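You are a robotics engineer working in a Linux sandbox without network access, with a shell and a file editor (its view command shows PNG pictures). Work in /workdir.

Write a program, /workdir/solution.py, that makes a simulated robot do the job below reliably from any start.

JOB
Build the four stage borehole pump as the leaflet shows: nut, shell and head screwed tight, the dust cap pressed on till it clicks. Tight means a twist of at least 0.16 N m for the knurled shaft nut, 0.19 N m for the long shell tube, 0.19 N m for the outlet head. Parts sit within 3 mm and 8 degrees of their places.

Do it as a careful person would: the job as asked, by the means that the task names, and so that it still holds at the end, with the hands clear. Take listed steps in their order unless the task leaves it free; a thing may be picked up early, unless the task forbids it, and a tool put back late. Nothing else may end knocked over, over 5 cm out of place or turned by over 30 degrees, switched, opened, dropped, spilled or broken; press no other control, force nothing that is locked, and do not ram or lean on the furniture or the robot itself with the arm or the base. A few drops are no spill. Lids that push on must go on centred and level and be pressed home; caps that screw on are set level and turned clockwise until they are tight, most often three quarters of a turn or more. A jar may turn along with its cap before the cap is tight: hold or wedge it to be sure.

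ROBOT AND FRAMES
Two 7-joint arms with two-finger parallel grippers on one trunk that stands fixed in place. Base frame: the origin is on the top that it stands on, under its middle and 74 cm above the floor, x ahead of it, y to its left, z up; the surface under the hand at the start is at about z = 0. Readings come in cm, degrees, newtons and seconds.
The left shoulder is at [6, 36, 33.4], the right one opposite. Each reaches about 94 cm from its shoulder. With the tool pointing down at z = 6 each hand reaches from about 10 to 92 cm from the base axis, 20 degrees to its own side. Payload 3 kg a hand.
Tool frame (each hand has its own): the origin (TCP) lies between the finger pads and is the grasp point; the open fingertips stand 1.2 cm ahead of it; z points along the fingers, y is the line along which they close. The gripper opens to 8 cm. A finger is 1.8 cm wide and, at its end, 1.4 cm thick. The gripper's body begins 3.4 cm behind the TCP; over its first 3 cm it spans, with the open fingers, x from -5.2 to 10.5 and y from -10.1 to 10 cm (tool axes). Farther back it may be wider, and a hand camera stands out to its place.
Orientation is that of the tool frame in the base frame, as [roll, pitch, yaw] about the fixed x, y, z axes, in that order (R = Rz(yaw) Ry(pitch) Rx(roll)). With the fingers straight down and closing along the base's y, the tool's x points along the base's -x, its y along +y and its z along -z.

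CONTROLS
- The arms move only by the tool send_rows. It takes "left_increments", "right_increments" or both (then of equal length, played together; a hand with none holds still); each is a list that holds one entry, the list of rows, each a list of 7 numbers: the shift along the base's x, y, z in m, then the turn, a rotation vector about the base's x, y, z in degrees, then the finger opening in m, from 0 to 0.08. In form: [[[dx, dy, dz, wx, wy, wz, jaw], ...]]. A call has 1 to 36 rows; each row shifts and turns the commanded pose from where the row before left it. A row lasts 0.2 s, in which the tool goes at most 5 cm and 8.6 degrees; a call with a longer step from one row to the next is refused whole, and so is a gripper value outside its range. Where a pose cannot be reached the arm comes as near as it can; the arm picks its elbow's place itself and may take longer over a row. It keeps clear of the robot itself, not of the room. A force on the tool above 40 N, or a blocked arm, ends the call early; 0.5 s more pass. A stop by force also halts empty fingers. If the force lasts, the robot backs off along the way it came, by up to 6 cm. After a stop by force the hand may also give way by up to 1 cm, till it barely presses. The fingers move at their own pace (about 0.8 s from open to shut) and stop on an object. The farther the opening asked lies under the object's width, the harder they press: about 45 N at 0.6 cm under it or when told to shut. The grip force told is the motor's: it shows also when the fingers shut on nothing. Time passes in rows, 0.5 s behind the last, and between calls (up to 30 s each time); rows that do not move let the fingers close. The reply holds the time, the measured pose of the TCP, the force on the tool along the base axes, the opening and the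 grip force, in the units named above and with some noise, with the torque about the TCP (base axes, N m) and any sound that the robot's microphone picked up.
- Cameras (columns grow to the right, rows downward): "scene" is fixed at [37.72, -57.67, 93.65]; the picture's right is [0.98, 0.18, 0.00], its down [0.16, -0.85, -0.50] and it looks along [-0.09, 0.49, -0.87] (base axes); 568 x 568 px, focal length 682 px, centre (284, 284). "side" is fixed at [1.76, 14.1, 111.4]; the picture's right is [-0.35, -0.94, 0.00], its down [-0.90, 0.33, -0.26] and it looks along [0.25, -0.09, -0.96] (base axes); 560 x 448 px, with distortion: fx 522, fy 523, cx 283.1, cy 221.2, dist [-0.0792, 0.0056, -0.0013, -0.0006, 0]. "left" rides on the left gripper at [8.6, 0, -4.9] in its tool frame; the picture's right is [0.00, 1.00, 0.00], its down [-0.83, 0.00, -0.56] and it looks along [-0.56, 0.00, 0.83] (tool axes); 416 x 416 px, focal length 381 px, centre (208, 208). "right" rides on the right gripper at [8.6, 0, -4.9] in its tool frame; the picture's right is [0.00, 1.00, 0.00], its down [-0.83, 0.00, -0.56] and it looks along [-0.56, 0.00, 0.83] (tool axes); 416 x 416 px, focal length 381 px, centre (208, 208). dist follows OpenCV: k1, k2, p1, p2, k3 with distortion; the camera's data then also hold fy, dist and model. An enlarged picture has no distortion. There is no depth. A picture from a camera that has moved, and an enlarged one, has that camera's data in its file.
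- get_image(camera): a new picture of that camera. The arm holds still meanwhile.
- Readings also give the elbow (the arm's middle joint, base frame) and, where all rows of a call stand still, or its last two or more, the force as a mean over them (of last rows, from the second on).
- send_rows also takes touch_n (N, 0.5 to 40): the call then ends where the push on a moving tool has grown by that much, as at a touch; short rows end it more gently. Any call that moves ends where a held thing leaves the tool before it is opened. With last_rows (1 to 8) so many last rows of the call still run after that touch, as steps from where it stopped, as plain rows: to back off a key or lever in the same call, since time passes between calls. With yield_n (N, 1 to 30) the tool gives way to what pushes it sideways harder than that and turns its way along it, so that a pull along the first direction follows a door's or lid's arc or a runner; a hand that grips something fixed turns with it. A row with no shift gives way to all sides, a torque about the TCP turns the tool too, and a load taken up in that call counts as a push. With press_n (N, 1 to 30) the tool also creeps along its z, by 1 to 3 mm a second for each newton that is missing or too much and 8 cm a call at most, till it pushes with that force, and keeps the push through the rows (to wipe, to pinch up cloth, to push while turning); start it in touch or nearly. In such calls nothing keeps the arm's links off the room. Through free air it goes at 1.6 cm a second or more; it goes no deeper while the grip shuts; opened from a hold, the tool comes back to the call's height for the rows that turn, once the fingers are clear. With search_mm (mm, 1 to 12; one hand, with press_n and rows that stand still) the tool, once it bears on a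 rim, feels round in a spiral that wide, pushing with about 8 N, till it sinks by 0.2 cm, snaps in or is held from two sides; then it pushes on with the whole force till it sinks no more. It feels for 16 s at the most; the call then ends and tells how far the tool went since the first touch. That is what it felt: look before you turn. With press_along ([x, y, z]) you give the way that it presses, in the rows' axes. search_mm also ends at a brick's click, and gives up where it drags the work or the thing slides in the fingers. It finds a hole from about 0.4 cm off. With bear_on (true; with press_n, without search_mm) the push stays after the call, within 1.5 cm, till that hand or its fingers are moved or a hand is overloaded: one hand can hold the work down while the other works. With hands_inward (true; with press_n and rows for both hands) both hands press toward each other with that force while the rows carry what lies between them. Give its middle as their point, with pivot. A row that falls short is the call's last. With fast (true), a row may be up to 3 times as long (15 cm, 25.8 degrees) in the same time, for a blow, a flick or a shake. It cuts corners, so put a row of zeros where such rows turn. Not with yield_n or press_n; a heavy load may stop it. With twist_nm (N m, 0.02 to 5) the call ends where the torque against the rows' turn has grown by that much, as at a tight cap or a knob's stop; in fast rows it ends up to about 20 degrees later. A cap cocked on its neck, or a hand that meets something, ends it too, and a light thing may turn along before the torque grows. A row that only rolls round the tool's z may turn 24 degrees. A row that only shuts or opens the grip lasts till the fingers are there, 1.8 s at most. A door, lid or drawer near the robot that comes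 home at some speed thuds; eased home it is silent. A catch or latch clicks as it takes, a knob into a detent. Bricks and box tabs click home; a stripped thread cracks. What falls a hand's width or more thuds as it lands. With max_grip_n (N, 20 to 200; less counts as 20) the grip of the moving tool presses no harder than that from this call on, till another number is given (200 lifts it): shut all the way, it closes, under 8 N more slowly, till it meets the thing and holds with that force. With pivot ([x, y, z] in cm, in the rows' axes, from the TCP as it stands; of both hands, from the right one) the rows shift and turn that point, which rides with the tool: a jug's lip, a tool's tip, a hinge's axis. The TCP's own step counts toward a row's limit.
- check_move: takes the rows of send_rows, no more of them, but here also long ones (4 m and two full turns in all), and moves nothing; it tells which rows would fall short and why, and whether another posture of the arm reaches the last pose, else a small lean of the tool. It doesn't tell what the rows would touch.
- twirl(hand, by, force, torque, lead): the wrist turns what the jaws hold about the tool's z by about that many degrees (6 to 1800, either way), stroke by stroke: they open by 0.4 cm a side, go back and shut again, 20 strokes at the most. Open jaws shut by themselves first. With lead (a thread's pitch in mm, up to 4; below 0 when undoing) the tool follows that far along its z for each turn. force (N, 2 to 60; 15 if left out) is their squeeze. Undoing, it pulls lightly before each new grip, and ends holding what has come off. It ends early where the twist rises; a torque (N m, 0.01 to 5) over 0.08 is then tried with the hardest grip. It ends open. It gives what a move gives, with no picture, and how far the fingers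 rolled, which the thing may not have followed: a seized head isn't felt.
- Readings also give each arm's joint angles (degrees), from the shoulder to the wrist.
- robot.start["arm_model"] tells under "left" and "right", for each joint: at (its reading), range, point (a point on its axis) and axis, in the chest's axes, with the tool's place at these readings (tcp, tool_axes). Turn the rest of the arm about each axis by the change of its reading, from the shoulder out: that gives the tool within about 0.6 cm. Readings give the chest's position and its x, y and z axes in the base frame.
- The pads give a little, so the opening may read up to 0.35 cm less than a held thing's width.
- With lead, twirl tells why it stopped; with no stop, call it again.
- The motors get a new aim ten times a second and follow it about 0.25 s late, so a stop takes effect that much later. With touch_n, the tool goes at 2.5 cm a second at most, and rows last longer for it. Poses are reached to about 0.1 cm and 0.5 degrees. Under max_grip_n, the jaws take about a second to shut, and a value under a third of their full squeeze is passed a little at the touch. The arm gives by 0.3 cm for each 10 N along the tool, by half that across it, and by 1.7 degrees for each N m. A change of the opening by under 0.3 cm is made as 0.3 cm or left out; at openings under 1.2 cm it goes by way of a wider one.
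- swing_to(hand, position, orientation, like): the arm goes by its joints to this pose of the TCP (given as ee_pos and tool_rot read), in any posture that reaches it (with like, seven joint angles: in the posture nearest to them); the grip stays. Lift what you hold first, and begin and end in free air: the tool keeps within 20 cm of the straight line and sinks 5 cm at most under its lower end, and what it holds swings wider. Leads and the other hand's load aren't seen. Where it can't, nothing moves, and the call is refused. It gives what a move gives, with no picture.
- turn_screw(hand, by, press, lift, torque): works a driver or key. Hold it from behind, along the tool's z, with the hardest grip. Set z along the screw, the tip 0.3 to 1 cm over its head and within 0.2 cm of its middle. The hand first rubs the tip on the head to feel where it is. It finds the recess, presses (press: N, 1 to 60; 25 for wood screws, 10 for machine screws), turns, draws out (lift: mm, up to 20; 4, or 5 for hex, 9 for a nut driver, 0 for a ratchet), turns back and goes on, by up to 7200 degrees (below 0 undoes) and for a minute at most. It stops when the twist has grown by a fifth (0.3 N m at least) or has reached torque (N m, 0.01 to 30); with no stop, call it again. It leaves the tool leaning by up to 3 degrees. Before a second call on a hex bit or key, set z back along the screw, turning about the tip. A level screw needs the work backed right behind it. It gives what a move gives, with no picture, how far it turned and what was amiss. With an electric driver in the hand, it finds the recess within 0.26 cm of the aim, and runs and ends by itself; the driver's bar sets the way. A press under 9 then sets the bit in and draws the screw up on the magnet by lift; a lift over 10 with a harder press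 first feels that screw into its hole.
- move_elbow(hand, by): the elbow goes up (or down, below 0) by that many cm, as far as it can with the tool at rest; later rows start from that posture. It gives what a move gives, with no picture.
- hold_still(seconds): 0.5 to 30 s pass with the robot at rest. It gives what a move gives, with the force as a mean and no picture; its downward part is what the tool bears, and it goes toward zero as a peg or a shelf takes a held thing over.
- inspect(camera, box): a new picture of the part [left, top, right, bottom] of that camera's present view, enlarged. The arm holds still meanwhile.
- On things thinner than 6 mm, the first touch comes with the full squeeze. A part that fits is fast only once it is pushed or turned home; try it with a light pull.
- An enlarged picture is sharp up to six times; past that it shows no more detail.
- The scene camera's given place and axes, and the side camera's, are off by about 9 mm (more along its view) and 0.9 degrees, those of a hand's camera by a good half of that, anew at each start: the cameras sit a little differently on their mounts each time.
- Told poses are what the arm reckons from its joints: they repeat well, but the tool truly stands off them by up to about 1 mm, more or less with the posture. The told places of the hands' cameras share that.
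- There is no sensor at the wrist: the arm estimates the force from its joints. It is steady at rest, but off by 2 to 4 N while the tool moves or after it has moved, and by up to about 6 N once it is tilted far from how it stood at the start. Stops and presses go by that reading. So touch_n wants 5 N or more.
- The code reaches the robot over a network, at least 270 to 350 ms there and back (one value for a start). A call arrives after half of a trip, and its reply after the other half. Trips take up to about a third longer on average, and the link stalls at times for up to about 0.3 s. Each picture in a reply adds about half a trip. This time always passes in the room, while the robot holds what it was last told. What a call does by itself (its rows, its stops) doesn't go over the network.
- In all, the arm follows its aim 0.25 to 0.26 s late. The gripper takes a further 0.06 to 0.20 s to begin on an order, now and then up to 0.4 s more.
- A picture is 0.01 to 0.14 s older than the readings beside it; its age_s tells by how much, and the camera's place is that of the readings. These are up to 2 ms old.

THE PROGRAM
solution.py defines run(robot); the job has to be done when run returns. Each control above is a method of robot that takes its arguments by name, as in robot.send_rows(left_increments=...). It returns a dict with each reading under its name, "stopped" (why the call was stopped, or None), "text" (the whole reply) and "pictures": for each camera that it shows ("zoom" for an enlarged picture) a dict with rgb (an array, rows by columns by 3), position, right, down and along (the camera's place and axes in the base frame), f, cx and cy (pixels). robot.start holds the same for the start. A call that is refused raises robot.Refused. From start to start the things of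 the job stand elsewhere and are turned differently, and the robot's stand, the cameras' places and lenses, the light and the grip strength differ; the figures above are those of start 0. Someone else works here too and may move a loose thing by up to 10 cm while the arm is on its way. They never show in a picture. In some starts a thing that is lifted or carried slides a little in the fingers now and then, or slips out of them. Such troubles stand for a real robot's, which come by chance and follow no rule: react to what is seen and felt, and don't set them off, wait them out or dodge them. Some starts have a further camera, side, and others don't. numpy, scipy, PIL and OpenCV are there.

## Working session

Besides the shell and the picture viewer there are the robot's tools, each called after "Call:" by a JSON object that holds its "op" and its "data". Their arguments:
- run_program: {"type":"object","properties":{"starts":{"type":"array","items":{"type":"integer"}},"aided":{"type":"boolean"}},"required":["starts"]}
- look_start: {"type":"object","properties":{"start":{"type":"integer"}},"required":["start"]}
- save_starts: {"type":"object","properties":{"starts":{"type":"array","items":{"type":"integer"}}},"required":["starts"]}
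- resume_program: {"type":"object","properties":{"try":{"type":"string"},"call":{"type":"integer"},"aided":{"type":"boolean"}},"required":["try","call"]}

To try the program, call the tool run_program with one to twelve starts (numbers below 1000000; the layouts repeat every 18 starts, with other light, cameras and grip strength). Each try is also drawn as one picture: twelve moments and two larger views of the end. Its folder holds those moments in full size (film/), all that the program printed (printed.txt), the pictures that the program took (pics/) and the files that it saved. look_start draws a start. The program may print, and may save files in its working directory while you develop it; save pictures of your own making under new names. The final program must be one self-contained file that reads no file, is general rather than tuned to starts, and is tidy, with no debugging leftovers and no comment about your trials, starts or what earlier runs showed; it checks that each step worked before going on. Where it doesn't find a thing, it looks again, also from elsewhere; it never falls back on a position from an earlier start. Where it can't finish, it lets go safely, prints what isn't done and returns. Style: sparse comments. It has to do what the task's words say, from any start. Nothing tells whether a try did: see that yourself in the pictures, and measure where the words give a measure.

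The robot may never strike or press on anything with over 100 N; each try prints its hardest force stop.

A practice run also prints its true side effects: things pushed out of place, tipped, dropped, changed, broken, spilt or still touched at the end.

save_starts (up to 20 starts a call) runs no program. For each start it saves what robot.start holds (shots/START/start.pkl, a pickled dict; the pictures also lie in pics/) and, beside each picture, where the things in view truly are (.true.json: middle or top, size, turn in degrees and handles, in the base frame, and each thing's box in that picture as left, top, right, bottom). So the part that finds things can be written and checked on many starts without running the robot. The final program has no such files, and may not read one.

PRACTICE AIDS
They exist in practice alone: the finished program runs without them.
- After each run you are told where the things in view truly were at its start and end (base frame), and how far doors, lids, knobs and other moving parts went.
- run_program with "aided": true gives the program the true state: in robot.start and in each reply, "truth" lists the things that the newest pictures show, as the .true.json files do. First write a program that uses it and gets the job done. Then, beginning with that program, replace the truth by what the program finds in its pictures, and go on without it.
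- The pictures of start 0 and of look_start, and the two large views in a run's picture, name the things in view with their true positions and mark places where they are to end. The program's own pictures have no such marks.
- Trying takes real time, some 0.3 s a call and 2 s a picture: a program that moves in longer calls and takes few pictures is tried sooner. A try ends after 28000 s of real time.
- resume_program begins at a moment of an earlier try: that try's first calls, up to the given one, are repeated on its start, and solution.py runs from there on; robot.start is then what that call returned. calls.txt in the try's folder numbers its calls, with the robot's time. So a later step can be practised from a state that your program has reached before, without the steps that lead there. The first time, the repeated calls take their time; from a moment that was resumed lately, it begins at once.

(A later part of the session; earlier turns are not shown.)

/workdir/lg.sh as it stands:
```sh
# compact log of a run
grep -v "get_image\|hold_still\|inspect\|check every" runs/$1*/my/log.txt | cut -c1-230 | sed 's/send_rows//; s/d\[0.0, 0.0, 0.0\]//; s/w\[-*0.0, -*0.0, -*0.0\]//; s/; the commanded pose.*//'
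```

```bash
cd /workdir; sh lg.sh 032 | grep -v "swing_to\| n1 d" | tail -68
```

```text
== valve [ 32.7 -17.5   0. ] 0.71 ('left', 170, 0) [  63.   25.    1.  117.   -1.   38. -126.]
  [2] 1448.3  l n1   j3.0  -> [44.6, 36.0, 57.97] [177.6, 6.5, 160.0] F[-2.0, 2.0, 0.6] Tz0.14 w3.04 0.1
located valve [ 32.71 -17.51   0.01  -1.23] 0.73
  [7] 1457.9  l n7 d[0.0, 0.02, -6.54]  j3.0 {'touch_n': 9} -> [32.68, -17.5, 5.82] [-180.0, 0.0, -9.9] F[-2.0, 0.2, 0.3] Tz0.11 w3.04 0.1
  [8] 1459.5  l n4 d[-0.0, -0.0, -1.5]  j3.0 {'touch_n': 9} -> [32.67, -17.47, 4.24] [-180.0, 0.0, -9.9] F[-0.7, 1.6, 0.0] Tz-0.05 w3.04 0.1
  [9] 1461.0  l n1   j0.0 {'max_grip_n': 200} -> [32.69, -17.46, 4.24] [-180.0, 0.0, -9.9] F[-0.9, 0.5, 1.1] Tz-0.03 w1.08 44.5
  [10] 1462.5  l n3 d[0.0, 0.0, 1.5]  j0.0  -> [32.75, -17.45, 5.83] [-180.0, 0.0, -9.9] F[-2.0, 0.7, -2.1] Tz-0.17 w1.08 45.4
  [11] 1464.4  l n5 d[-0.0, -0.02, 6.54]  j0.0  -> [32.72, -17.42, 12.28] [-180.0, 0.0, -9.9] F[-2.3, 1.6, -2.3] Tz-0.2 w1.08 44.9
  [13] 1469.3  l n3 d[0.0, -0.0, -8.0]  j0.0  -> [38.5, 3.96, 30.02] [179.8, -0.1, -19.9] F[-1.1, 0.4, -1.6] Tz0.11 w1.08 44.1
   loose [ 0.02 -0.03 -0.15 -0.07 -1.62 -0.01] 0.69
in hand valve [-0.11 -0.03 -0.01 -0.05 -0.53 -0.02] 0.65
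pump [-0.04 -0.04  0.  ] 0.24
  [20] 1480.5  l n17 d[0.0, 0.0, -3.35]  j0.0 {'touch_n': 6} -> [38.66, 3.93, 24.01] [-179.9, -0.5, -19.9] F[0.6, 1.9, -0.7] Tz0.12 w1.08 45.6
reached 19.75844316516417
  [23] 1483.8  l n1   j2.4  -> [38.66, 3.92, 24.01] [-179.9, -0.5, -20.4] F[0.0, 0.1, -0.7] Tz0.06 w2.38 0.1
      >> heard: thud
  [24] 1485.1  l n2 d[-0.07, 0.01, 5.17]  j2.4  -> [38.54, 3.97, 29.21] [-179.9, -0.6, -20.5] F[-1.7, -0.7, -2.0] Tz-0.29 w2.38 0.2
  [25] 1486.8  l n3 d[1.58, -1.39, 1.1] w[4.3, 7.2, -19.7] j2.4  -> [40.14, 2.54, 30.25] [-179.9, 7.9, -40.0] F[-0.8, 1.9, -1.4] Tz-0.03 w2.38 0.0
measured valve [-0.14  0.14 -0.04  0.01  0.09  0.   -0.7  -1.62 -0.  ] 0.01
== cap [45.8 14.8  0. ] 0.26 ('left', 20, 0) [ 28.  11.  -0. 147.   0.  23.  48.]
  [31] 1497.0  l n1   j5.5  -> [39.86, 5.63, 30.31] [180.0, 7.7, 50.2] F[-3.0, 2.1, 1.5] Tz0.01 w5.48 0.0
  [33] 1503.8  l n4 d[0.0, -0.0, -12.0]  j5.5  -> [45.83, 14.84, 9.96] [180.0, 0.0, -160.0] F[-1.6, 0.4, -0.4] Tz0.07 w5.48 0.0
located cap [45.82 14.77  0.03 -2.82] 0.76
  [37] 1509.9  l n7 d[0.01, 0.0, -6.52]  j5.5 {'touch_n': 9} -> [45.78, 14.83, 3.48] [-180.0, 0.0, -159.9] F[-1.3, 2.9, 0.8] Tz0.11 w5.48 0.0
  [38] 1511.7  l n4 d[0.0, 0.0, -1.5]  j5.5 {'touch_n': 9} -> [45.81, 14.8, 1.95] [-180.0, 0.0, -159.9] F[-1.9, 1.2, -1.2] Tz0.05 w5.48 0.1
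  [39] 1513.2  l n1   j0.0 {'max_grip_n': 200} -> [45.8, 14.81, 1.96] [-180.0, 0.0, -159.9] F[-1.8, 1.2, -1.1] Tz0.04 w3.58 44.7
  [40] 1514.7  l n3 d[0.0, 0.0, 1.5]  j0.0  -> [45.78, 14.82, 3.42] [-180.0, 0.0, -159.9] F[-2.1, 0.2, -1.0] Tz-0.13 w3.58 44.9
  [41] 1516.6  l n5 d[-0.01, -0.0, 6.52]  j0.0  -> [45.75, 14.81, 10.01] [-180.0, 0.0, -159.9] F[-1.6, 1.2, -0.5] Tz-0.21 w3.58 45.6
  [42] 1519.4  l n6 d[-0.07, -0.02, 16.0]  j0.0  -> [45.7, 14.84, 26.01] [-180.0, 0.0, -159.9] F[-0.2, 2.3, -0.7] Tz-0.11 w3.58 45.2
   loose [-0.25 -0.02  0.02 -0.07 -5.44 -0.  ] 0.51
in hand cap [-0.12 -0.03 -0.01 -0.09  2.6   0.  ] 0.58
pump [ 0.03 -0.02 -0.  ] 0.25
  [50] 1533.5  l n22 d[0.0, 0.0, -2.18]  j0.0 {'touch_n': 6} -> [38.38, 4.06, 23.75] [179.9, 2.5, 160.1] F[-1.9, 1.1, 0.0] Tz0.27 w3.58 45.4
reached 21.813412355563322
  [53] 1538.0  l n8   j0.0 {'press_n': 10} -> [38.49, 3.98, 20.5] [179.9, 2.5, 160.1] F[-1.4, 1.5, 1.1] Tz0.19 w3.58 44.7
z [ 0.13 -0.09 18.56]
  [56] 1542.4  l n8   j0.0 {'press_n': 15} -> [38.57, 3.96, 20.23] [179.9, 2.4, 160.1] F[-3.1, 5.0, 13.7] Tz0.22 w3.58 45.2
z [ 0.21 -0.11 18.29]
  [59] 1546.8  l n8   j0.0 {'press_n': 20} -> [38.6, 3.94, 20.21] [-180.0, 2.6, 160.1] F[-5.4, 4.4, 19.7] Tz0.27 w3.58 45.4
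z [ 0.24 -0.13 18.27]
  [62] 1551.3  l n8   j0.0 {'press_n': 25} -> [38.6, 3.94, 20.21] [179.9, 2.7, 160.1] F[-7.1, 5.8, 24.5] Tz0.31 w3.58 44.9
z [ 0.24 -0.13 18.27]
  [65] 1555.8  l n8   j0.0 {'press_n': 30} -> [38.61, 3.93, 20.21] [179.9, 2.8, 160.1] F[-8.7, 7.5, 29.1] Tz0.31 w3.58 45.3
z [ 0.25 -0.14 18.27]
  [68] 1559.2  l n7 d[0.0, 0.0, 0.6]  j0.0 {'touch_n': 6} -> [38.6, 3.93, 20.2] [179.9, 2.8, 160.1] F[-1.6, -0.1, 1.9] Tz0.26 w3.58 44.6
      >> stopped in row 2 (left hand): the force on the tool changed by as much as was asked
  [71] 1562.8  l n1   j5.5  -> [38.6, 3.93, 20.2] [179.9, 2.8, 160.1] F[-1.5, 0.1, 1.3] Tz0.27 w5.48 0.0
  [72] 1564.3  l n3 d[-0.24, 0.14, 8.74]  j5.5  -> [38.35, 4.13, 28.93] [-179.8, 2.6, 160.1] F[-1.9, 2.4, -2.3] Tz0.02 w5.48 0.2
  [73] 1566.0  l n3 d[-1.56, 1.31, 3.25] w[-2.6, -4.3, -20.1] j5.5  -> [36.79, 5.41, 32.12] [-179.6, 7.6, 139.8] F[-2.9, 1.2, -0.8] Tz0.01 w5.48 0.0
measured cap [-0.19 -0.16  0.01  0.41  0.45  0.16 10.23  1.71  0.02] 0.06
```

```bash
cd /workdir; ls; ls src keep; wc -l src/*.py; cat dev.py
```

```text
__pycache__
dev.py
fake.py
keep
kin.py
lg.sh
lib.py
mont.py
pics
runs
shots
show.py
solution.py
src
start0
v
vis.py
xp.py
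xp2.py
keep:
flip_probe.py

src:
a_head.py
b_arm.py
c_room.py
d_fit.py
e_parts.py
f_bot.py
h_eyes.py
i_hands.py
j_job.py
   51 src/a_head.py
  140 src/b_arm.py
   67 src/c_room.py
  184 src/d_fit.py
   84 src/e_parts.py
  232 src/f_bot.py
   89 src/h_eyes.py
  215 src/i_hands.py
  140 src/j_job.py
 1202 total
import os,glob,pickle,time,sys,numpy as np,cv2
def source():
    return ''.join(open(f).read() for f in sorted(glob.glob('/workdir/src/*.py')))
def load(g):
    g.setdefault('LEAFLET_SLOPE',np.radians(64)); g.setdefault('LEAFLET_HEIGHT',29)
    for f in sorted(glob.glob('/workdir/src/*.py')): exec(compile(open(f).read(),f,'exec'),g)
KNOWN=('t:','left_','right_','chest ','left joints','right joints')
def tofile():
    os.makedirs('my',exist_ok=True); out=sys.stdout; sys.stdout=open('my/log.txt','w',buffering=1); return out
class Spy:
    """Logs every call and keeps the pictures."""
    def __init__(s,robot,quiet=False,calls=400,seconds=900):
        s.calls=calls; s.seconds=seconds; s.tries=0; import signal; signal.signal(signal.SIGALRM,lambda *a:sys.exit('HARNESS: real time is up')); signal.alarm(seconds+120)
        s.robot=robot; s.start=robot.start; s.Refused=robot.Refused; s.n=0; s.last=robot.start; s.tag=''; s.quiet=quiet; s.t0=time.time()
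        os.makedirs('my',exist_ok=True); pickle.dump(robot.start,open('my/start.pkl','wb'))
    def __getattr__(s,name):
        def f(**k):
            s.tries+=1
            if s.tries>s.calls or time.time()-s.t0>s.seconds: sys.exit('HARNESS: budget used up')
            try: r=getattr(s.robot,name)(**k)
            except s.Refused as e:
                print('  REFUSED',name,e,{a:np.round(b,1).tolist() for a,b in k.items() if a in('position','orientation','like')},s.last.get(k.get('hand','left')+'_joint angles')); raise
            s.n+=1
            if name in('get_image','inspect'):
                pic=list(r['pictures'].values())[0]; s.truth=r.get('truth')
                pickle.dump(dict(tag=s.tag,cam=k['camera'],pic=pic,r={a:b for a,b in s.last.items() if a not in('pictures','arm_model')},truth=r.get('truth')),open(f'my/{s.n:04d}.pkl','wb'))
                print(f'  [{s.n}] {name} {k["camera"]} {s.tag}'); return r
            if name=='check_move':
                print(f'  [{s.n}] check',r['text'][:200]); return r
            s.last=r
            h=k.get('hand') or ('left' if 'left_increments' in k else 'right' if 'right_increments' in k else getattr(s,'_h','left')) 
            s.__dict__['_h']=h
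            o={a:b for a,b in k.items() if a not in('hand','left_increments','right_increments','position','orientation','like')}
            e=''
            if 'like' in k: e=f"dq {np.abs(np.array(k['like'])-r[h+'_joint angles']).max():.0f}"
            if name=='send_rows':
                a=np.array(k[h+'_increments'][0]); e=f"n{len(a)} d{(a[:,:3].sum(0)*100).round(2).tolist()} w{a[:,3:6].sum(0).round(1).tolist()} j{a[-1,6]*100:.1f}"
            print(f"  [{s.n}] {r['t']} {name} {h[0]} {e} {o or ''} -> {r[h+'_ee_pos']} {r[h+'_tool_rot']} F{r[h+'_contact_force']} Tz{r[h+'_wrist_torque'][2]} w{r[h+'_grip_width']} {r[h+'_finger_force']}")
            for l in r['text'].split('\n'):
                if not l.startswith(KNOWN) and 'so far' not in l: print('      >>',l)
            sys.stdout.flush()
            return r
        if name.startswith('_'): raise AttributeError(name)
        return f
def shots(run):
    out=[]
    for f in sorted(glob.glob(f'/workdir/runs/{run}*/my/0*.pkl')):
        d=pickle.load(open(f,'rb')); d['n']=int(f[-8:-4]); d['file']=f; out.append(d)
    return out
```

```bash
cd /workdir; cat src/a_head.py src/b_arm.py src/c_room.py
```

```text
"""Builds the four stage borehole pump. Lengths in cm, angles in degrees, base frame."""
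import heapq
import itertools

import cv2
import numpy as np
from scipy import ndimage
from scipy.optimize import least_squares
from scipy.spatial.transform import Rotation

HANDS = ('left', 'right')
UP = np.array([0.0, 0.0, 1.0])


class Trouble(Exception):
    """A step did not work."""


def unit(v):
    return v / np.maximum(np.linalg.norm(v, axis=-1, keepdims=True), 1e-12)


def dot(a, b):
    return (a * b).sum(-1)


def wrap(angle, period=360.0):
    return (angle + period / 2) % period - period / 2


def turn(rotvec):
    return Rotation.from_rotvec(np.array(rotvec, float), degrees=True).as_matrix()


def rotvec(R):
    return Rotation.from_matrix(R).as_rotvec(degrees=True)


def heading(yaw):
    return np.array([np.cos(np.radians(yaw)), np.sin(np.radians(yaw)), 0.0])


def downward(yaw, lean=0.0):
    """Fingers down, the camera looking towards yaw; a positive lean lifts the camera."""
    return turn([0, 0, yaw]) @ turn([0, lean, 0]) @ np.diag([-1.0, 1.0, -1.0])


def yaw_of(R):
    return np.degrees(np.arctan2(-R[0, 1], R[1, 1]))


# ---------------------------------------------------------------- arms and obstacles

JOINT_AXES = np.array([[0, 0, 1], [0, 1, 0], [0, 0, 1], [0, 1, 0], [1, 0, 0], [0, 1, 0], [0, 0, -1]], float)
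JOINT_STEPS = np.array([[0, 0, 0], [0, 0, 0], [0, 0, 31.6], [8.25, 0, 0], [38.4, 0, 8.25], [0, 0, 0], [8.8, 0, 0]])
SQUARE = np.array([0, 0, 0, 90, 0, 90, 0.0])
WRIST_TO_TCP, STRAIGHT_ELBOW = 20.7, 26.8
# Balls that cover the links in the square posture: link, offset from its joint, radius.
LINK_BALLS = np.array([
    [0, 0, -7, 0, 6], [0, 0, -2, -1, 6.3], [0, 0, -3, -7, 6], [0, 0, 0, -13, 6],
    [1, 0, 7, 0, 6], [1, 0, 2, 1, 6.3], [1, 0, 3, 7, 6], [1, 0, 0, 13, 6], [1, 0, 0, 18, 6],
    [2, 0, 0, -9, 6], [2, 4, 2, -4, 5.8], [2, 8, 5.5, 0, 5.6], [3, 0, -5.5, 0, 5.6], [3, 0, 0, 0, 5.8],
    [3, 4, -2, 4.5, 5.8], [3, 9.5, 0, 8, 6], [4, -23, 0, 0, 6], [4, -18, 4, 0, 5.2], [4, -13, 8, 0, 4.2],
    [4, -7, 9, 0, 4.2], [4, 0, 7.5, 0, 5.4], [5, 0, 0, 0, 5.6], [5, 4.5, 0, 0, 5.4], [5, 8.8, 0, 4.5, 5.4],
    [5, 8.8, 0, -1, 5], [6, 0, 0, -6.5, 5]])
HAND_BALLS = np.array(
    [[0, y, z, 2.3] for y in np.linspace(-8.2, 8.2, 7) for z in (-5.3, -8.8)]
    + [[0, -7, -12.8, 2.6], [0, 7, -12.8, 2.6], [-3.5, 0, -5.9, 2.25], [9.4, 0, -6.0, 2.2], [6.8, 0, -7.5, 1.2],
       [4.4, 0, -8.6, 1.4]])


def hand_balls(opening, load=None):
    """Balls in the tool frame that cover the hand, its fingers and what it holds."""
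    fingers = [[x, side * (opening / 2 + y), z, r] for side in (-1, 1)
               for x, y, z, r in ((-0.3, 0.7, 0.45, 0.8), (0.3, 0.7, 0.45, 0.8), (0, 1.1, -0.9, 1.2), (0, 1.6, -2.4, 1.3))]
    return np.vstack([HAND_BALLS, fingers] + ([load] if load is not None else []))


def ball_gaps(a, b):
    """Least gap between the balls a (..., n, 4) and b (m, 4), for each ball of a."""
    squares = dot(a[..., :3], a[..., :3])[..., None] + dot(b[:, :3], b[:, :3]) - 2 * a[..., :3] @ b[:, :3].T
    return (np.sqrt(np.maximum(squares, 0)) - b[:, 3]).min(-1) - a[..., 3]


def box_gaps(balls, low, high):
    outside = np.maximum(np.subtract(low, balls[..., :3]), balls[..., :3] - high)
    return np.linalg.norm(np.maximum(outside, 0), axis=-1) + np.minimum(outside.max(-1), 0) - balls[..., 3]


def post_gaps(balls, posts):
    """Least gap to upright cylinders (x, y, radius, top)."""
    posts = np.asarray(posts, float)
    side = np.hypot(balls[..., 0, None] - posts[:, 0], balls[..., 1, None] - posts[:, 1]) - posts[:, 2]
    over = balls[..., 2, None] - posts[:, 3]
    gaps = np.hypot(np.maximum(side, 0), np.maximum(over, 0)) + np.minimum(np.maximum(side, over), 0)
    return gaps.min(-1) - balls[..., 3]


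def placed(balls, p, R):
    """Tool frame balls at tool poses p (..., 3), R (..., 3, 3)."""
    centres = p[..., None, :] + balls[:, :3] @ np.swapaxes(R, -1, -2)
    return np.concatenate([centres, np.broadcast_to(balls[:, 3:], centres.shape[:-1] + (1,))], -1)


class Arm:
    def __init__(self, start, hand):
        model = start['arm_model'][hand]
        self.shoulder = np.add(model['point'][0], start['chest position'])
        self.low, self.high = np.array(model['range']).T
        mirror = np.sign(model['axis'][0][2])
        self.signs = np.array([mirror, 1, mirror, 1, mirror, 1, mirror])

    def frames(self, q):
        angles = np.radians(np.asarray(q) * self.signs - SQUARE)
        R = np.broadcast_to(np.eye(3), angles.shape[:-1] + (3, 3))
        p = self.shoulder
        points, turns = [], []
        for i, axis in enumerate(JOINT_AXES):
            K = np.cross(np.eye(3), axis)
            a = angles[..., i, None, None]
            p = p + R @ JOINT_STEPS[i]
            R = R @ (np.eye(3) + np.sin(a) * K + (1 - np.cos(a)) * (K @ K))
            points.append(p)
            turns.append(R)
        return np.stack(points, -2), np.stack(turns, -3)

    def shape(self, q):
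        """The tool's place and axes and the links' balls."""
        points, turns = self.frames(q)
        link = LINK_BALLS[:, 0].astype(int)
        centres = points[..., link, :] + dot(turns[..., link, :, :], LINK_BALLS[:, None, 1:4])
        balls = np.concatenate([centres, np.broadcast_to(LINK_BALLS[:, 4:], centres.shape[:-1] + (1,))], -1)
        R = turns[..., 6, :, :] * [-1, 1, -1]
        return points[..., 6, :] + WRIST_TO_TCP * R[..., 2], R, balls

    def slack(self, q):
        return np.minimum(q - self.low, self.high - q).min(-1)

    def postures(self, p, R, step=4.0):
        """All postures that reach a pose, sampled along the last joint."""
        q7 = np.radians(np.tile(np.arange(-210, 210, step), 2))[:, None]
        branch = np.repeat([1, -1], len(q7) // 2)
        offset = -np.cos(q7) * R[:, 0] + np.sin(q7) * R[:, 1]
        axis6 = np.sin(q7) * R[:, 0] + np.cos(q7) * R[:, 1]
        wrist = p - WRIST_TO_TCP * R[:, 2] - 8.8 * offset - self.shoulder
        upper, fore = np.hypot(31.6, 8.25), np.hypot(38.4, 8.25)
        with np.errstate(invalid='ignore'):
            q4 = np.arccos((dot(wrist, wrist) - upper ** 2 - fore ** 2) / (2 * upper * fore))
            q4 += np.arctan2(8.25, 31.6) + np.arctan2(8.25, 38.4)
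            c, s = np.cos(q4)[:, None], np.sin(q4)[:, None]
            along, across = 38.4 + 31.6 * c + 8.25 * s, 8.25 + 31.6 * s - 8.25 * c
            a, b = dot(wrist, offset), wrist @ R[:, 2]
            phi = np.arctan2(b, a) + branch * np.arccos(along[:, 0] / np.hypot(a, b))
            f = np.cos(phi)[:, None] * offset + np.sin(phi)[:, None] * R[:, 2]
            n = (wrist - along * f) / across
            u, m = c * f + s * n, s * f - c * n
            q1, q2 = np.arctan2(u[:, 1], u[:, 0]), np.arccos(u[:, 2])
        axis2 = np.stack([-np.sin(q1), np.cos(q1), 0 * q1], -1)
        axis4 = np.cross(u, m)
        q3 = np.arctan2(dot(np.cross(axis2, axis4), u), dot(axis2, axis4))
        q5 = np.arctan2(dot(np.cross(axis4, axis6), f), dot(axis4, axis6))
        q = np.degrees(np.stack([q1, q2, q3, q4, q5, np.pi / 2 - phi, q7[:, 0]], -1))
        q = np.vstack([q, q * [1, -1, 1, 1, 1, 1, 1] + [180, 0, 180, 0, 0, 0, 0]])
        q[:, :6] = wrap(q[:, :6])
        q *= self.signs
        return q[self.slack(q) > 3]

    def follow(self, q, p, R, step=2.0):
        """Postures on a straight way of the tool, with the least joint motion; None if out of reach."""
        p0, R0, _ = self.shape(q)
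        swing = rotvec(R @ R0.T)
        count = int(max(np.linalg.norm(p - p0) / step, np.linalg.norm(swing) / (4 * step))) + 1
        way = [np.array(q, float)]
        for t in np.linspace(0, 1, count + 1)[1:]:
            q = way[-1]
            for _ in range(4):
                points, turns = self.frames(q)
                tool = turns[6] * [-1, 1, -1]
                tcp = points[6] + WRIST_TO_TCP * tool[:, 2]
                axes = dot(turns, JOINT_AXES[:, None]) * self.signs[:, None]
                J = np.hstack([np.cross(axes, tcp - points), 30 * axes]).T
                miss = np.r_[p0 + t * (p - p0) - tcp, 30 * np.radians(rotvec(turn(t * swing) @ R0 @ tool.T))]
                q = q + np.degrees(J.T @ np.linalg.solve(J @ J.T + 0.3 * np.eye(6), miss))
                if np.linalg.norm(miss) < 0.5:
                    break
            if np.linalg.norm(miss) > 0.5 or self.slack(q) < 1.5 or q[3] < STRAIGHT_ELBOW + 4:
                return None
            way.append(q)
        return np.array(way)


class Room:
    """What the arms have to keep clear of."""

    def __init__(self, arms):
        self.arms = arms
        self.wall_y = arms['left'].shoulder[1] + 14
        self.wall_x = 72.0
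        self.leaflet = (50.0, -35.0, 45.0)
        self.pump = [(40, 4, 15, 20)]
        self.things = []
        self.feet = [(arm.shoulder[0], arm.shoulder[1], r, top) for arm in arms.values() for r, top in ((7.4, 6), (6.3, 16))]
        self.feet.append((0, 0, 5.3, 8))
        self.blocks = [((-11, -2.8, 0), (7.5, 2.8, 11))]
        for arm in arms.values():
            x, y, _ = arm.shoulder
            self.blocks += [((x - 16, y - 9.6, 0), (x + 1, y + 9.6, 2.5)), ((x - 14, y - 7.5, 0), (x, y + 7.5, 11))]
        self.mast = np.array([[-1.5 - 0.18 * z, 0, 9 + z, 3.4] for z in range(0, 90, 4)])

    def admit(self, balls):
        """The walls lie beyond what the robot takes up."""
        self.wall_x, self.wall_y = np.maximum((balls[:, :2] + balls[:, 3:]).max(0) + 2, (self.wall_x, self.wall_y))

    def fixed_gaps(self, balls):
        x, y, z, r = np.moveaxis(balls, -1, 0)
        foot, y0, y1 = self.leaflet
        slope = (foot - x) * np.sin(LEAFLET_SLOPE) + z * np.cos(LEAFLET_SLOPE)
        beside = np.maximum(y0 - y, y - y1)
        face = np.maximum(slope, z - LEAFLET_HEIGHT)
        leaflet = np.hypot(np.maximum(face, 0), np.maximum(beside, 0)) + np.minimum(np.maximum(face, beside), 0)
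        gaps = np.minimum.reduce([leaflet, self.wall_y - y, self.wall_x - x, x + 27]) - r
        return np.minimum(gaps, post_gaps(balls, self.pump))

    def stand_gaps(self, balls):
        return np.minimum.reduce([post_gaps(balls, self.feet), ball_gaps(balls, self.mast)]
                                 + [box_gaps(balls, *block) for block in self.blocks])

    def loose_gaps(self, balls, skip=None):
        posts = [post for thing in self.things if thing is not skip for post in thing.posts()]
        gaps = np.full(balls.shape[:-1], 8.0)
        low = balls[..., 2] - balls[..., 3] < 14
        if posts and low.any():
            gaps[low] = post_gaps(balls[low], posts)
        return gaps

    def hand_gap(self, balls, skip=None):
        """Clearance of a placed hand; its body has to stay off the bench, and well off the robot's stand."""
        body = np.arange(balls.shape[-2]) < len(HAND_BALLS)
        return np.minimum.reduce([self.fixed_gaps(balls), self.loose_gaps(balls, skip), self.stand_gaps(balls) - 2.3 * body,
                                  np.where(body, balls[..., 2] - balls[..., 3], np.inf)]).min(-1)

    def gap(self, hand, q, tool, other, skip=None):
        """Clearance of the postures q (n, 7), with more asked of the links than of the hand; and that to the other arm."""
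        p, R, links = self.arms[hand].shape(q)
        held = placed(tool, p, R)
        free = links[:, 4:]
        around = np.minimum.reduce([self.fixed_gaps(free[:, 3:]).min(-1), self.stand_gaps(free[:, 3:]).min(-1) - 1,
                                    self.loose_gaps(free, skip).min(-1), (free[..., 2] - free[..., 3]).min(-1)])
        around = np.minimum(around, (self.wall_y - links[:, 7:, 1] - links[:, 7:, 3]).min(-1))
        front = np.concatenate([links[:, 19:], held], 1)
        own = np.linalg.norm(front[:, :, None, :3] - links[:, None, :9, :3], axis=-1)
        own = (own - front[:, :, None, 3] - links[:, None, :9, 3]).min((1, 2))
        fore = np.linalg.norm(held[:, :, None, :3] - links[:, None, 16:21, :3], axis=-1)
        fore = (fore - held[:, :, None, 3] - links[:, None, 16:21, 3]).min((1, 2))
        apart = ball_gaps(np.concatenate([links, held], 1), other).min(-1)
        return np.minimum.reduce([self.hand_gap(held, skip), around - 1, own - 0.5, fore + 1, apart - 2]), apart
```

```bash
cd /workdir; cat src/d_fit.py src/e_parts.py
```

```text
# ---------------------------------------------------------------- fitting shapes to pictures

CAMERA_AT = np.array([8.6, 0.0, -4.9])
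CAMERA_AXES = turn([0, -34.2, 0]) @ np.array([[0, -1, 0], [1, 0, 0], [0, 0, 1.0]])
CAMERA_F, CAMERA_MIDDLE = 380.6, 208.0


class Shape:
    """A turned part: closed outlines of (radius, height) and straight edges; at the radius core it is hexagonal."""
    CELL = 0.02

    def __init__(self, *outlines, lines=(), core=0.0):
        self.outlines = [np.array(outline, float) for outline in outlines]
        self.lines = np.array(lines, float).reshape(-1, 2, 3)
        corners = np.vstack(self.outlines)
        self.radius, self.height = corners.max(0)
        self.rims = np.unique(corners[(corners[:, 0] > 0) & (corners[:, 0] != core)].round(3), axis=0)
        pairs = np.vstack([np.hstack([o, np.roll(o, -1, 0)]) for o in self.outlines])
        pairs = pairs[(pairs[:, 0] > 0) & (pairs[:, 0] != core)]
        self.walls = pairs[(pairs[:, 0] == pairs[:, 2]) & (pairs[:, 3] > pairs[:, 1] + 0.25)]
        mask = np.zeros((int(self.height / self.CELL) + 3, 2 * int(self.radius / self.CELL) + 5), np.uint8)
        self.axis = mask.shape[1] // 2
        for outline, side in itertools.product(self.outlines, (1, -1)):
            cv2.fillPoly(mask, [np.round(outline * [side, 1] / self.CELL + [self.axis, 1]).astype(np.int32)], 1)
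        self.solid = cv2.erode(mask, np.ones((3, 3), np.uint8)) > 0

    def blocks(self, points, eye):
        """Tells which points the part hides from eye, all in the part's frame."""
        reach = np.r_[np.arange(0.05, 1, 0.05), np.arange(1, 6, 0.1), np.arange(6, 36, 0.2)]
        ray = points[:, None] + reach[:, None] * unit(eye - points)[:, None]
        column = np.round(np.hypot(ray[..., 0], ray[..., 1]) / self.CELL).astype(int) + self.axis
        row = np.round(ray[..., 2] / self.CELL).astype(int) + 1
        rows, columns = self.solid.shape
        return self.solid[np.clip(row, 0, rows - 1), np.minimum(column, columns - 1)].any(1)

    def edges(self, eye, spacing=0.2):
        """Points and directions of the edges that show from eye, all in the part's frame."""
        points, ways = [], []
        for r, z in self.rims:
            a = np.linspace(0, 2 * np.pi, max(16, int(2 * np.pi * r / spacing)), endpoint=False)
            points.append(np.stack([r * np.cos(a), r * np.sin(a), z + 0 * a], -1))
            ways.append(np.stack([-np.sin(a), np.cos(a), 0 * a], -1))
        lines = list(self.lines)
        away, bearing = np.hypot(eye[0], eye[1]), np.degrees(np.arctan2(eye[1], eye[0]))
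        for r, low, _, high in self.walls[self.walls[:, 0] < 0.8 * away]:
            for side in (1, -1):
                foot = r * heading(bearing + side * np.degrees(np.arccos(r / away)))
                lines.append((foot + low * UP, foot + high * UP))
        for a, b in lines:
            count = int(np.linalg.norm(b - a) / spacing) + 1
            points.append(a + (np.arange(count)[:, None] + 0.5) / count * (b - a))
            ways.append(np.tile(unit(b - a), (count, 1)))
        points, ways = np.vstack(points), np.vstack(ways)
        shown = ~self.blocks(points, eye)
        return points[shown], ways[shown]


class Picture:
    """A hand camera's picture; mount is the camera's turn and shift against its told place."""

    def __init__(self, data, mount, width):
        self.rgb, self.width = data['rgb'], width
        self.tone = cv2.GaussianBlur(self.rgb.astype(np.float32), (0, 0), 0.9) + 25
        self.f, self.centre = data['f'], np.array([data['cx'], data['cy']]) - 0.5
        axes = np.column_stack([data['right'], data['down'], data['along']])
        self.told = np.array(data['position'], float), Rotation.from_matrix(axes).as_matrix()
        self.p, self.R = self.mounted(mount)
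        R = self.told[1] @ CAMERA_AXES.T
        self.tool = self.told[0] - R @ CAMERA_AT, R

    def mounted(self, mount):
        p, R = self.told
        return p + R @ mount[3:], R @ turn(mount[:3])

    def pixels(self, seen):
        return self.centre + self.f * seen[..., :2] / np.maximum(seen[..., 2:], 1e-3)

    def project(self, points):
        return self.pixels((points - self.p) @ self.R)

    def ground(self, pixel, z):
        flat = (np.asarray(pixel, float) - self.centre) / self.f
        ray = np.concatenate([flat, np.ones_like(flat[..., :1])], -1) @ self.R.T
        return self.p + ray * (z - self.p[2]) / ray[..., 2:]

    def inside(self, pixels, border=3):
        return ((pixels > border) & (pixels < np.array(self.rgb.shape[1::-1]) - 1 - border)).all(-1)

    def behind_fingers(self, seen):
        p, R = self.tool
        ray = seen @ self.R.T @ R
        share = np.minimum(np.arange(5, 13, 0.25)[:, None] / np.linalg.norm(ray, axis=1), 1)
        x, y, z = np.moveaxis((self.p - p) @ R + share[..., None] * ray, -1, 0)
        out = np.abs(y) - self.width / 2
        return ((np.abs(x) < 1.05) & (out > -0.1) & (out < 2.1 - 0.35 * z) & (z < 1.35)).any(0)

    def relative(self, p, R, mount=None):
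        """A thing's pose in the camera's frame."""
        at, axes = (self.p, self.R) if mount is None else self.mounted(mount)
        return (p - at) @ axes, axes.T @ R

    def sample(self, pixels, image=None):
        flat = pixels.reshape(len(pixels), -1, 2).astype(np.float32)
        values = cv2.remap(self.tone if image is None else image, flat, None, cv2.INTER_LINEAR, borderMode=cv2.BORDER_REPLICATE)
        return values.reshape(*pixels.shape[:-1], -1)

    def contrast(self, pixels, normals, offsets):
        """How clearly, from 0 to 1, an edge crosses each normal at each offset, and how steep it is."""
        along = normals[:, ::-1] * [1, -1]
        line = pixels[:, None] + offsets[:, None] * normals[:, None]

        def band(shift):
            return sum(self.sample(line + shift * normals[:, None] + t * along[:, None]) for t in (-2, 0, 2)) / 3

        one, other = band(1), band(-1)
        aside = np.linalg.norm(np.log(self.sample(line + 2 * along[:, None]) / self.sample(line - 2 * along[:, None])), axis=-1)
        across = np.maximum(np.linalg.norm(np.log(one / other), axis=-1) - aside / 2, 0)
        return across ** 2 / (across ** 2 + 0.12 ** 2), np.linalg.norm(one - other, axis=-1)


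class Sight:
    """The edges of a shape in one picture; place(x) is its pose in the camera's frame, covers are (shape, p, R) around it."""

    def __init__(self, picture, shape, place, covers=()):
        self.picture, self.shape, self.place, self.covers = picture, shape, place, covers

    def lay_out(self, x):
        p, R = self.place(x)
        self.scale = self.picture.f / np.linalg.norm(p + R[:, 2] * self.shape.height / 2)
        points, ways = self.shape.edges(-p @ R, max(0.12, 7 / self.scale))
        seen = p + points @ R.T
        pixels = self.picture.pixels(seen)
        keep = self.picture.inside(pixels) & (seen[:, 2] > 1)
        keep &= ~self.picture.behind_fingers(seen)
        for shape, p, R in self.covers:
            p, R = self.picture.relative(p, R)
            keep[keep] = ~shape.blocks((seen[keep] - p) @ R, -p @ R)
        self.points, self.ways = points[keep], ways[keep]

    def pixels(self, x, lead=0.0):
        p, R = self.place(x)
        return self.picture.pixels(p + (self.points + lead * self.ways) @ R.T)

    def match(self, x, reach):
        """Looks across each edge, about reach cm to either side, for where the picture has it."""
        self.at = self.pixels(x)
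        self.normals = unit(self.pixels(x, 0.01) - self.at)[:, ::-1] * [1, -1]
        self.spread = max(reach * self.scale, 1.0)
        self.offset = self.weight = self.support = np.zeros(0)
        if len(self.at):
            offsets = np.arange(-int(2.5 * self.spread) - 1, int(2.5 * self.spread) + 2, 1.0)
            clear, raw = self.picture.contrast(self.at, self.normals, offsets)
            left, middle, right = raw[:, :-2], raw[:, 1:-1], raw[:, 2:]
            peak = offsets[1:-1] + np.clip((right - left) / (2 * np.maximum(2 * middle - left - right, 1e-6)), -0.5, 0.5)
            odds = clear[:, 1:-1] * (middle >= left) * (middle > right) * np.exp(-0.5 * (peak / self.spread) ** 2)
            self.support = odds.max(1)
            self.offset = (odds ** 2 * peak).sum(1) / ((odds ** 2).sum(1) + 1e-9)
            self.weight = np.sqrt(self.support / (self.support + 0.3))

    def misses(self, x):
        return self.weight * (dot(self.pixels(x) - self.at, self.normals) - self.offset) / (1.5 * self.spread)


def fit(sights, x, leeway, reaches=(0.2, 0.12, 0.07, 0.04, 0.025, 0.02), prior=None):
    """Moves x till the edges match; returns it with the share of the edges that the pictures bear out."""
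    x, leeway = np.array(x, float), np.array(leeway, float)
    prior = x.copy() if prior is None else prior

    def misses(v):
        return np.concatenate([sight.misses(v) for sight in sights] + [(v - prior) / leeway])

    for reach in reaches:
        for sight in sights:
            sight.lay_out(x)
        for _ in range(3):
            for sight in sights:
                sight.match(x, reach)
            now = misses(x)
            J = np.column_stack([(misses(x + step) - now) / step.sum() for step in np.diag(leeway * 1e-3)])
            x -= np.linalg.lstsq(J, now, rcond=None)[0]
    support = np.concatenate([sight.support for sight in sights])
    return x, support.mean() if len(support) > 20 else 0.0


# ---------------------------------------------------------------- the parts

def polygon(radius, z, sides=6, phase=0.0):
    corners = [radius * heading(phase + 360 * i / sides) + z * UP for i in range(sides + 1)]
    return list(zip(corners, corners[1:]))


def ring(inner, outer, low, high):
    return [(inner, low), (outer, low), (outer, high), (inner, high)]


def dish(bore, floor, top):
    return [(bore, 0), (2.0, 0), (2.03, 0.2), (2.46, 0.2), (2.46, top), (2.2, top), (2.1, top - 0.07), (2.1, floor), (bore, floor)]


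SEAT, STAGE, HEX_TOP, SHAFT_TOP, TUBE_LENGTH = 6.8, 2.2, 15.87, 18.2, 13.4
BASE_OUTLINE = [(0, 0.7), (2.82, 0.7), (2.82, 2.97), (2.46, 2.97), (2.46, 6.92), (2.38, 7.0), (2.18, 7.0), (2.1, 6.92), (2.1, SEAT), (0, SEAT)]
SHAFT_OUTLINE = [(0, SEAT), (0.45, SEAT), (0.45, 15.95), (0.4, 16.03), (0.4, 18.04), (0.3, SHAFT_TOP), (0, SHAFT_TOP)]
PLATE = polygon(5.5 * 2 ** 0.5, 0.7, 4, 45)
SHAPES = {
    'sleeve': Shape(ring(2.52, 2.7, 0, 2.79)),
    'bowl': Shape(dish(1.0, 0.5, 1.6)),
    'impeller': Shape([(0.5, 0), (1.85, 0), (1.85, 0.6), (0.8, 0.6), (0.8, 1.7), (0.74, 1.8), (0.5, 1.8)],
                      lines=polygon(0.565, 1.8), core=0.5),
    'diffuser': Shape(dish(0.87, 0.75, 1.0)),
    'bearing': Shape([(0.56, 0), (2.0, 0), (2.03, 0.2), (2.35, 0.2), (2.35, 0.51), (1.1, 0.51), (1.1, 1.4), (0.56, 1.4)]),
    'nut': Shape(ring(0.44, 1.23, 0, 1.2)),
    'tube': Shape(ring(2.53, 2.74, 0, TUBE_LENGTH)),
    'head': Shape([(0.88, 0), (2.48, 0), (2.48, 0.8), (2.74, 0.8), (2.74, 1.36), (2.1, 1.36), (2.1, 4.2), (1.46, 4.2), (1.35, 4.1),
                   (1.35, 1.4), (0.88, 1.4)]),
    'valve': Shape([(0, 0), (0.8, 0), (0.8, 0.6), (1.21, 0.6), (1.21, 0.92), (0.6, 0.92), (0.6, 4.19), (0, 4.19)]),
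    'cap': Shape([(0, 0), (1.3, 0), (1.3, 0.5), (1.85, 0.5), (1.85, 2.07), (0, 2.07)]),
}
# The width between the pads, and how high over the part's foot the fingers end.
GRIPS = {'sleeve': (5.4, 1.4), 'bowl': (4.92, 0.35), 'impeller': (1.6, 0.75), 'diffuser': (4.92, 0.2), 'bearing': (2.2, 0.68),
         'nut': (2.46, 0.2), 'tube': (5.48, TUBE_LENGTH - 2.6), 'head': (4.5, 2.0), 'valve': (1.2, 3.1), 'cap': (3.7, 0.8)}
EITHER_WAY = ('tube', 'sleeve', 'nut')


def hexagon(phase):
    top = polygon(0.52, HEX_TOP, phase=phase)
    return top + [(a, a * [1, 1, 0] + SEAT * UP) for a, _ in top]


def pump_shape(parts=(), phase=None):
    """The base with the parts (kind, height) that are on it."""
    outlines = [outline + [0, z] for kind, z in parts for outline in SHAPES[kind].outlines]
    return Shape(BASE_OUTLINE, SHAFT_OUTLINE, *outlines, lines=PLATE + ([] if phase is None else hexagon(phase)), core=0.45)


class Thing:
    """A part; p is the middle of its foot, the z of R its axis. While it is held, both are in the tool frame."""

    def __init__(self, kind, p, R=np.eye(3)):
        self.kind, self.shape, self.p, self.R = kind, SHAPES[kind], np.array(p, float), R
        self.failed = []

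    def middle(self):
        return self.p + self.R[:, 2] * self.shape.height / 2

    def upright(self):
        return self.R[2, 2] > 0.9

    def bearing(self):
        return np.degrees(np.arctan2(self.R[1, 2], self.R[0, 2]))

    def swap_ends(self):
        self.p, self.R = self.p + self.shape.height * self.R[:, 2], self.R * [1, -1, -1]

    def balls(self):
        r, h = self.shape.radius, self.shape.height
        size = min(r, h / 2, 1.4)
        levels = np.linspace(size, h - size, int((h - 2 * size) / size + 1.9))
        return np.array([[*(self.p + self.R @ ((r - size) * heading(a) + z * UP)), size + 0.2]
                         for a in range(0, 360, 60) for z in levels])

    def posts(self):
        r, h = self.shape.radius, self.shape.height
        if abs(self.R[2, 2]) > 0.7:
            return [(*self.middle()[:2], r, self.middle()[2] + h / 2)]
        ends = np.linspace(min(r / 2, h / 2), max(h - r / 2, h / 2), int(h / r) + 1)
        return [(*(self.p + t * self.R[:, 2])[:2], 1.1 * r, 2 * r) for t in ends]
```

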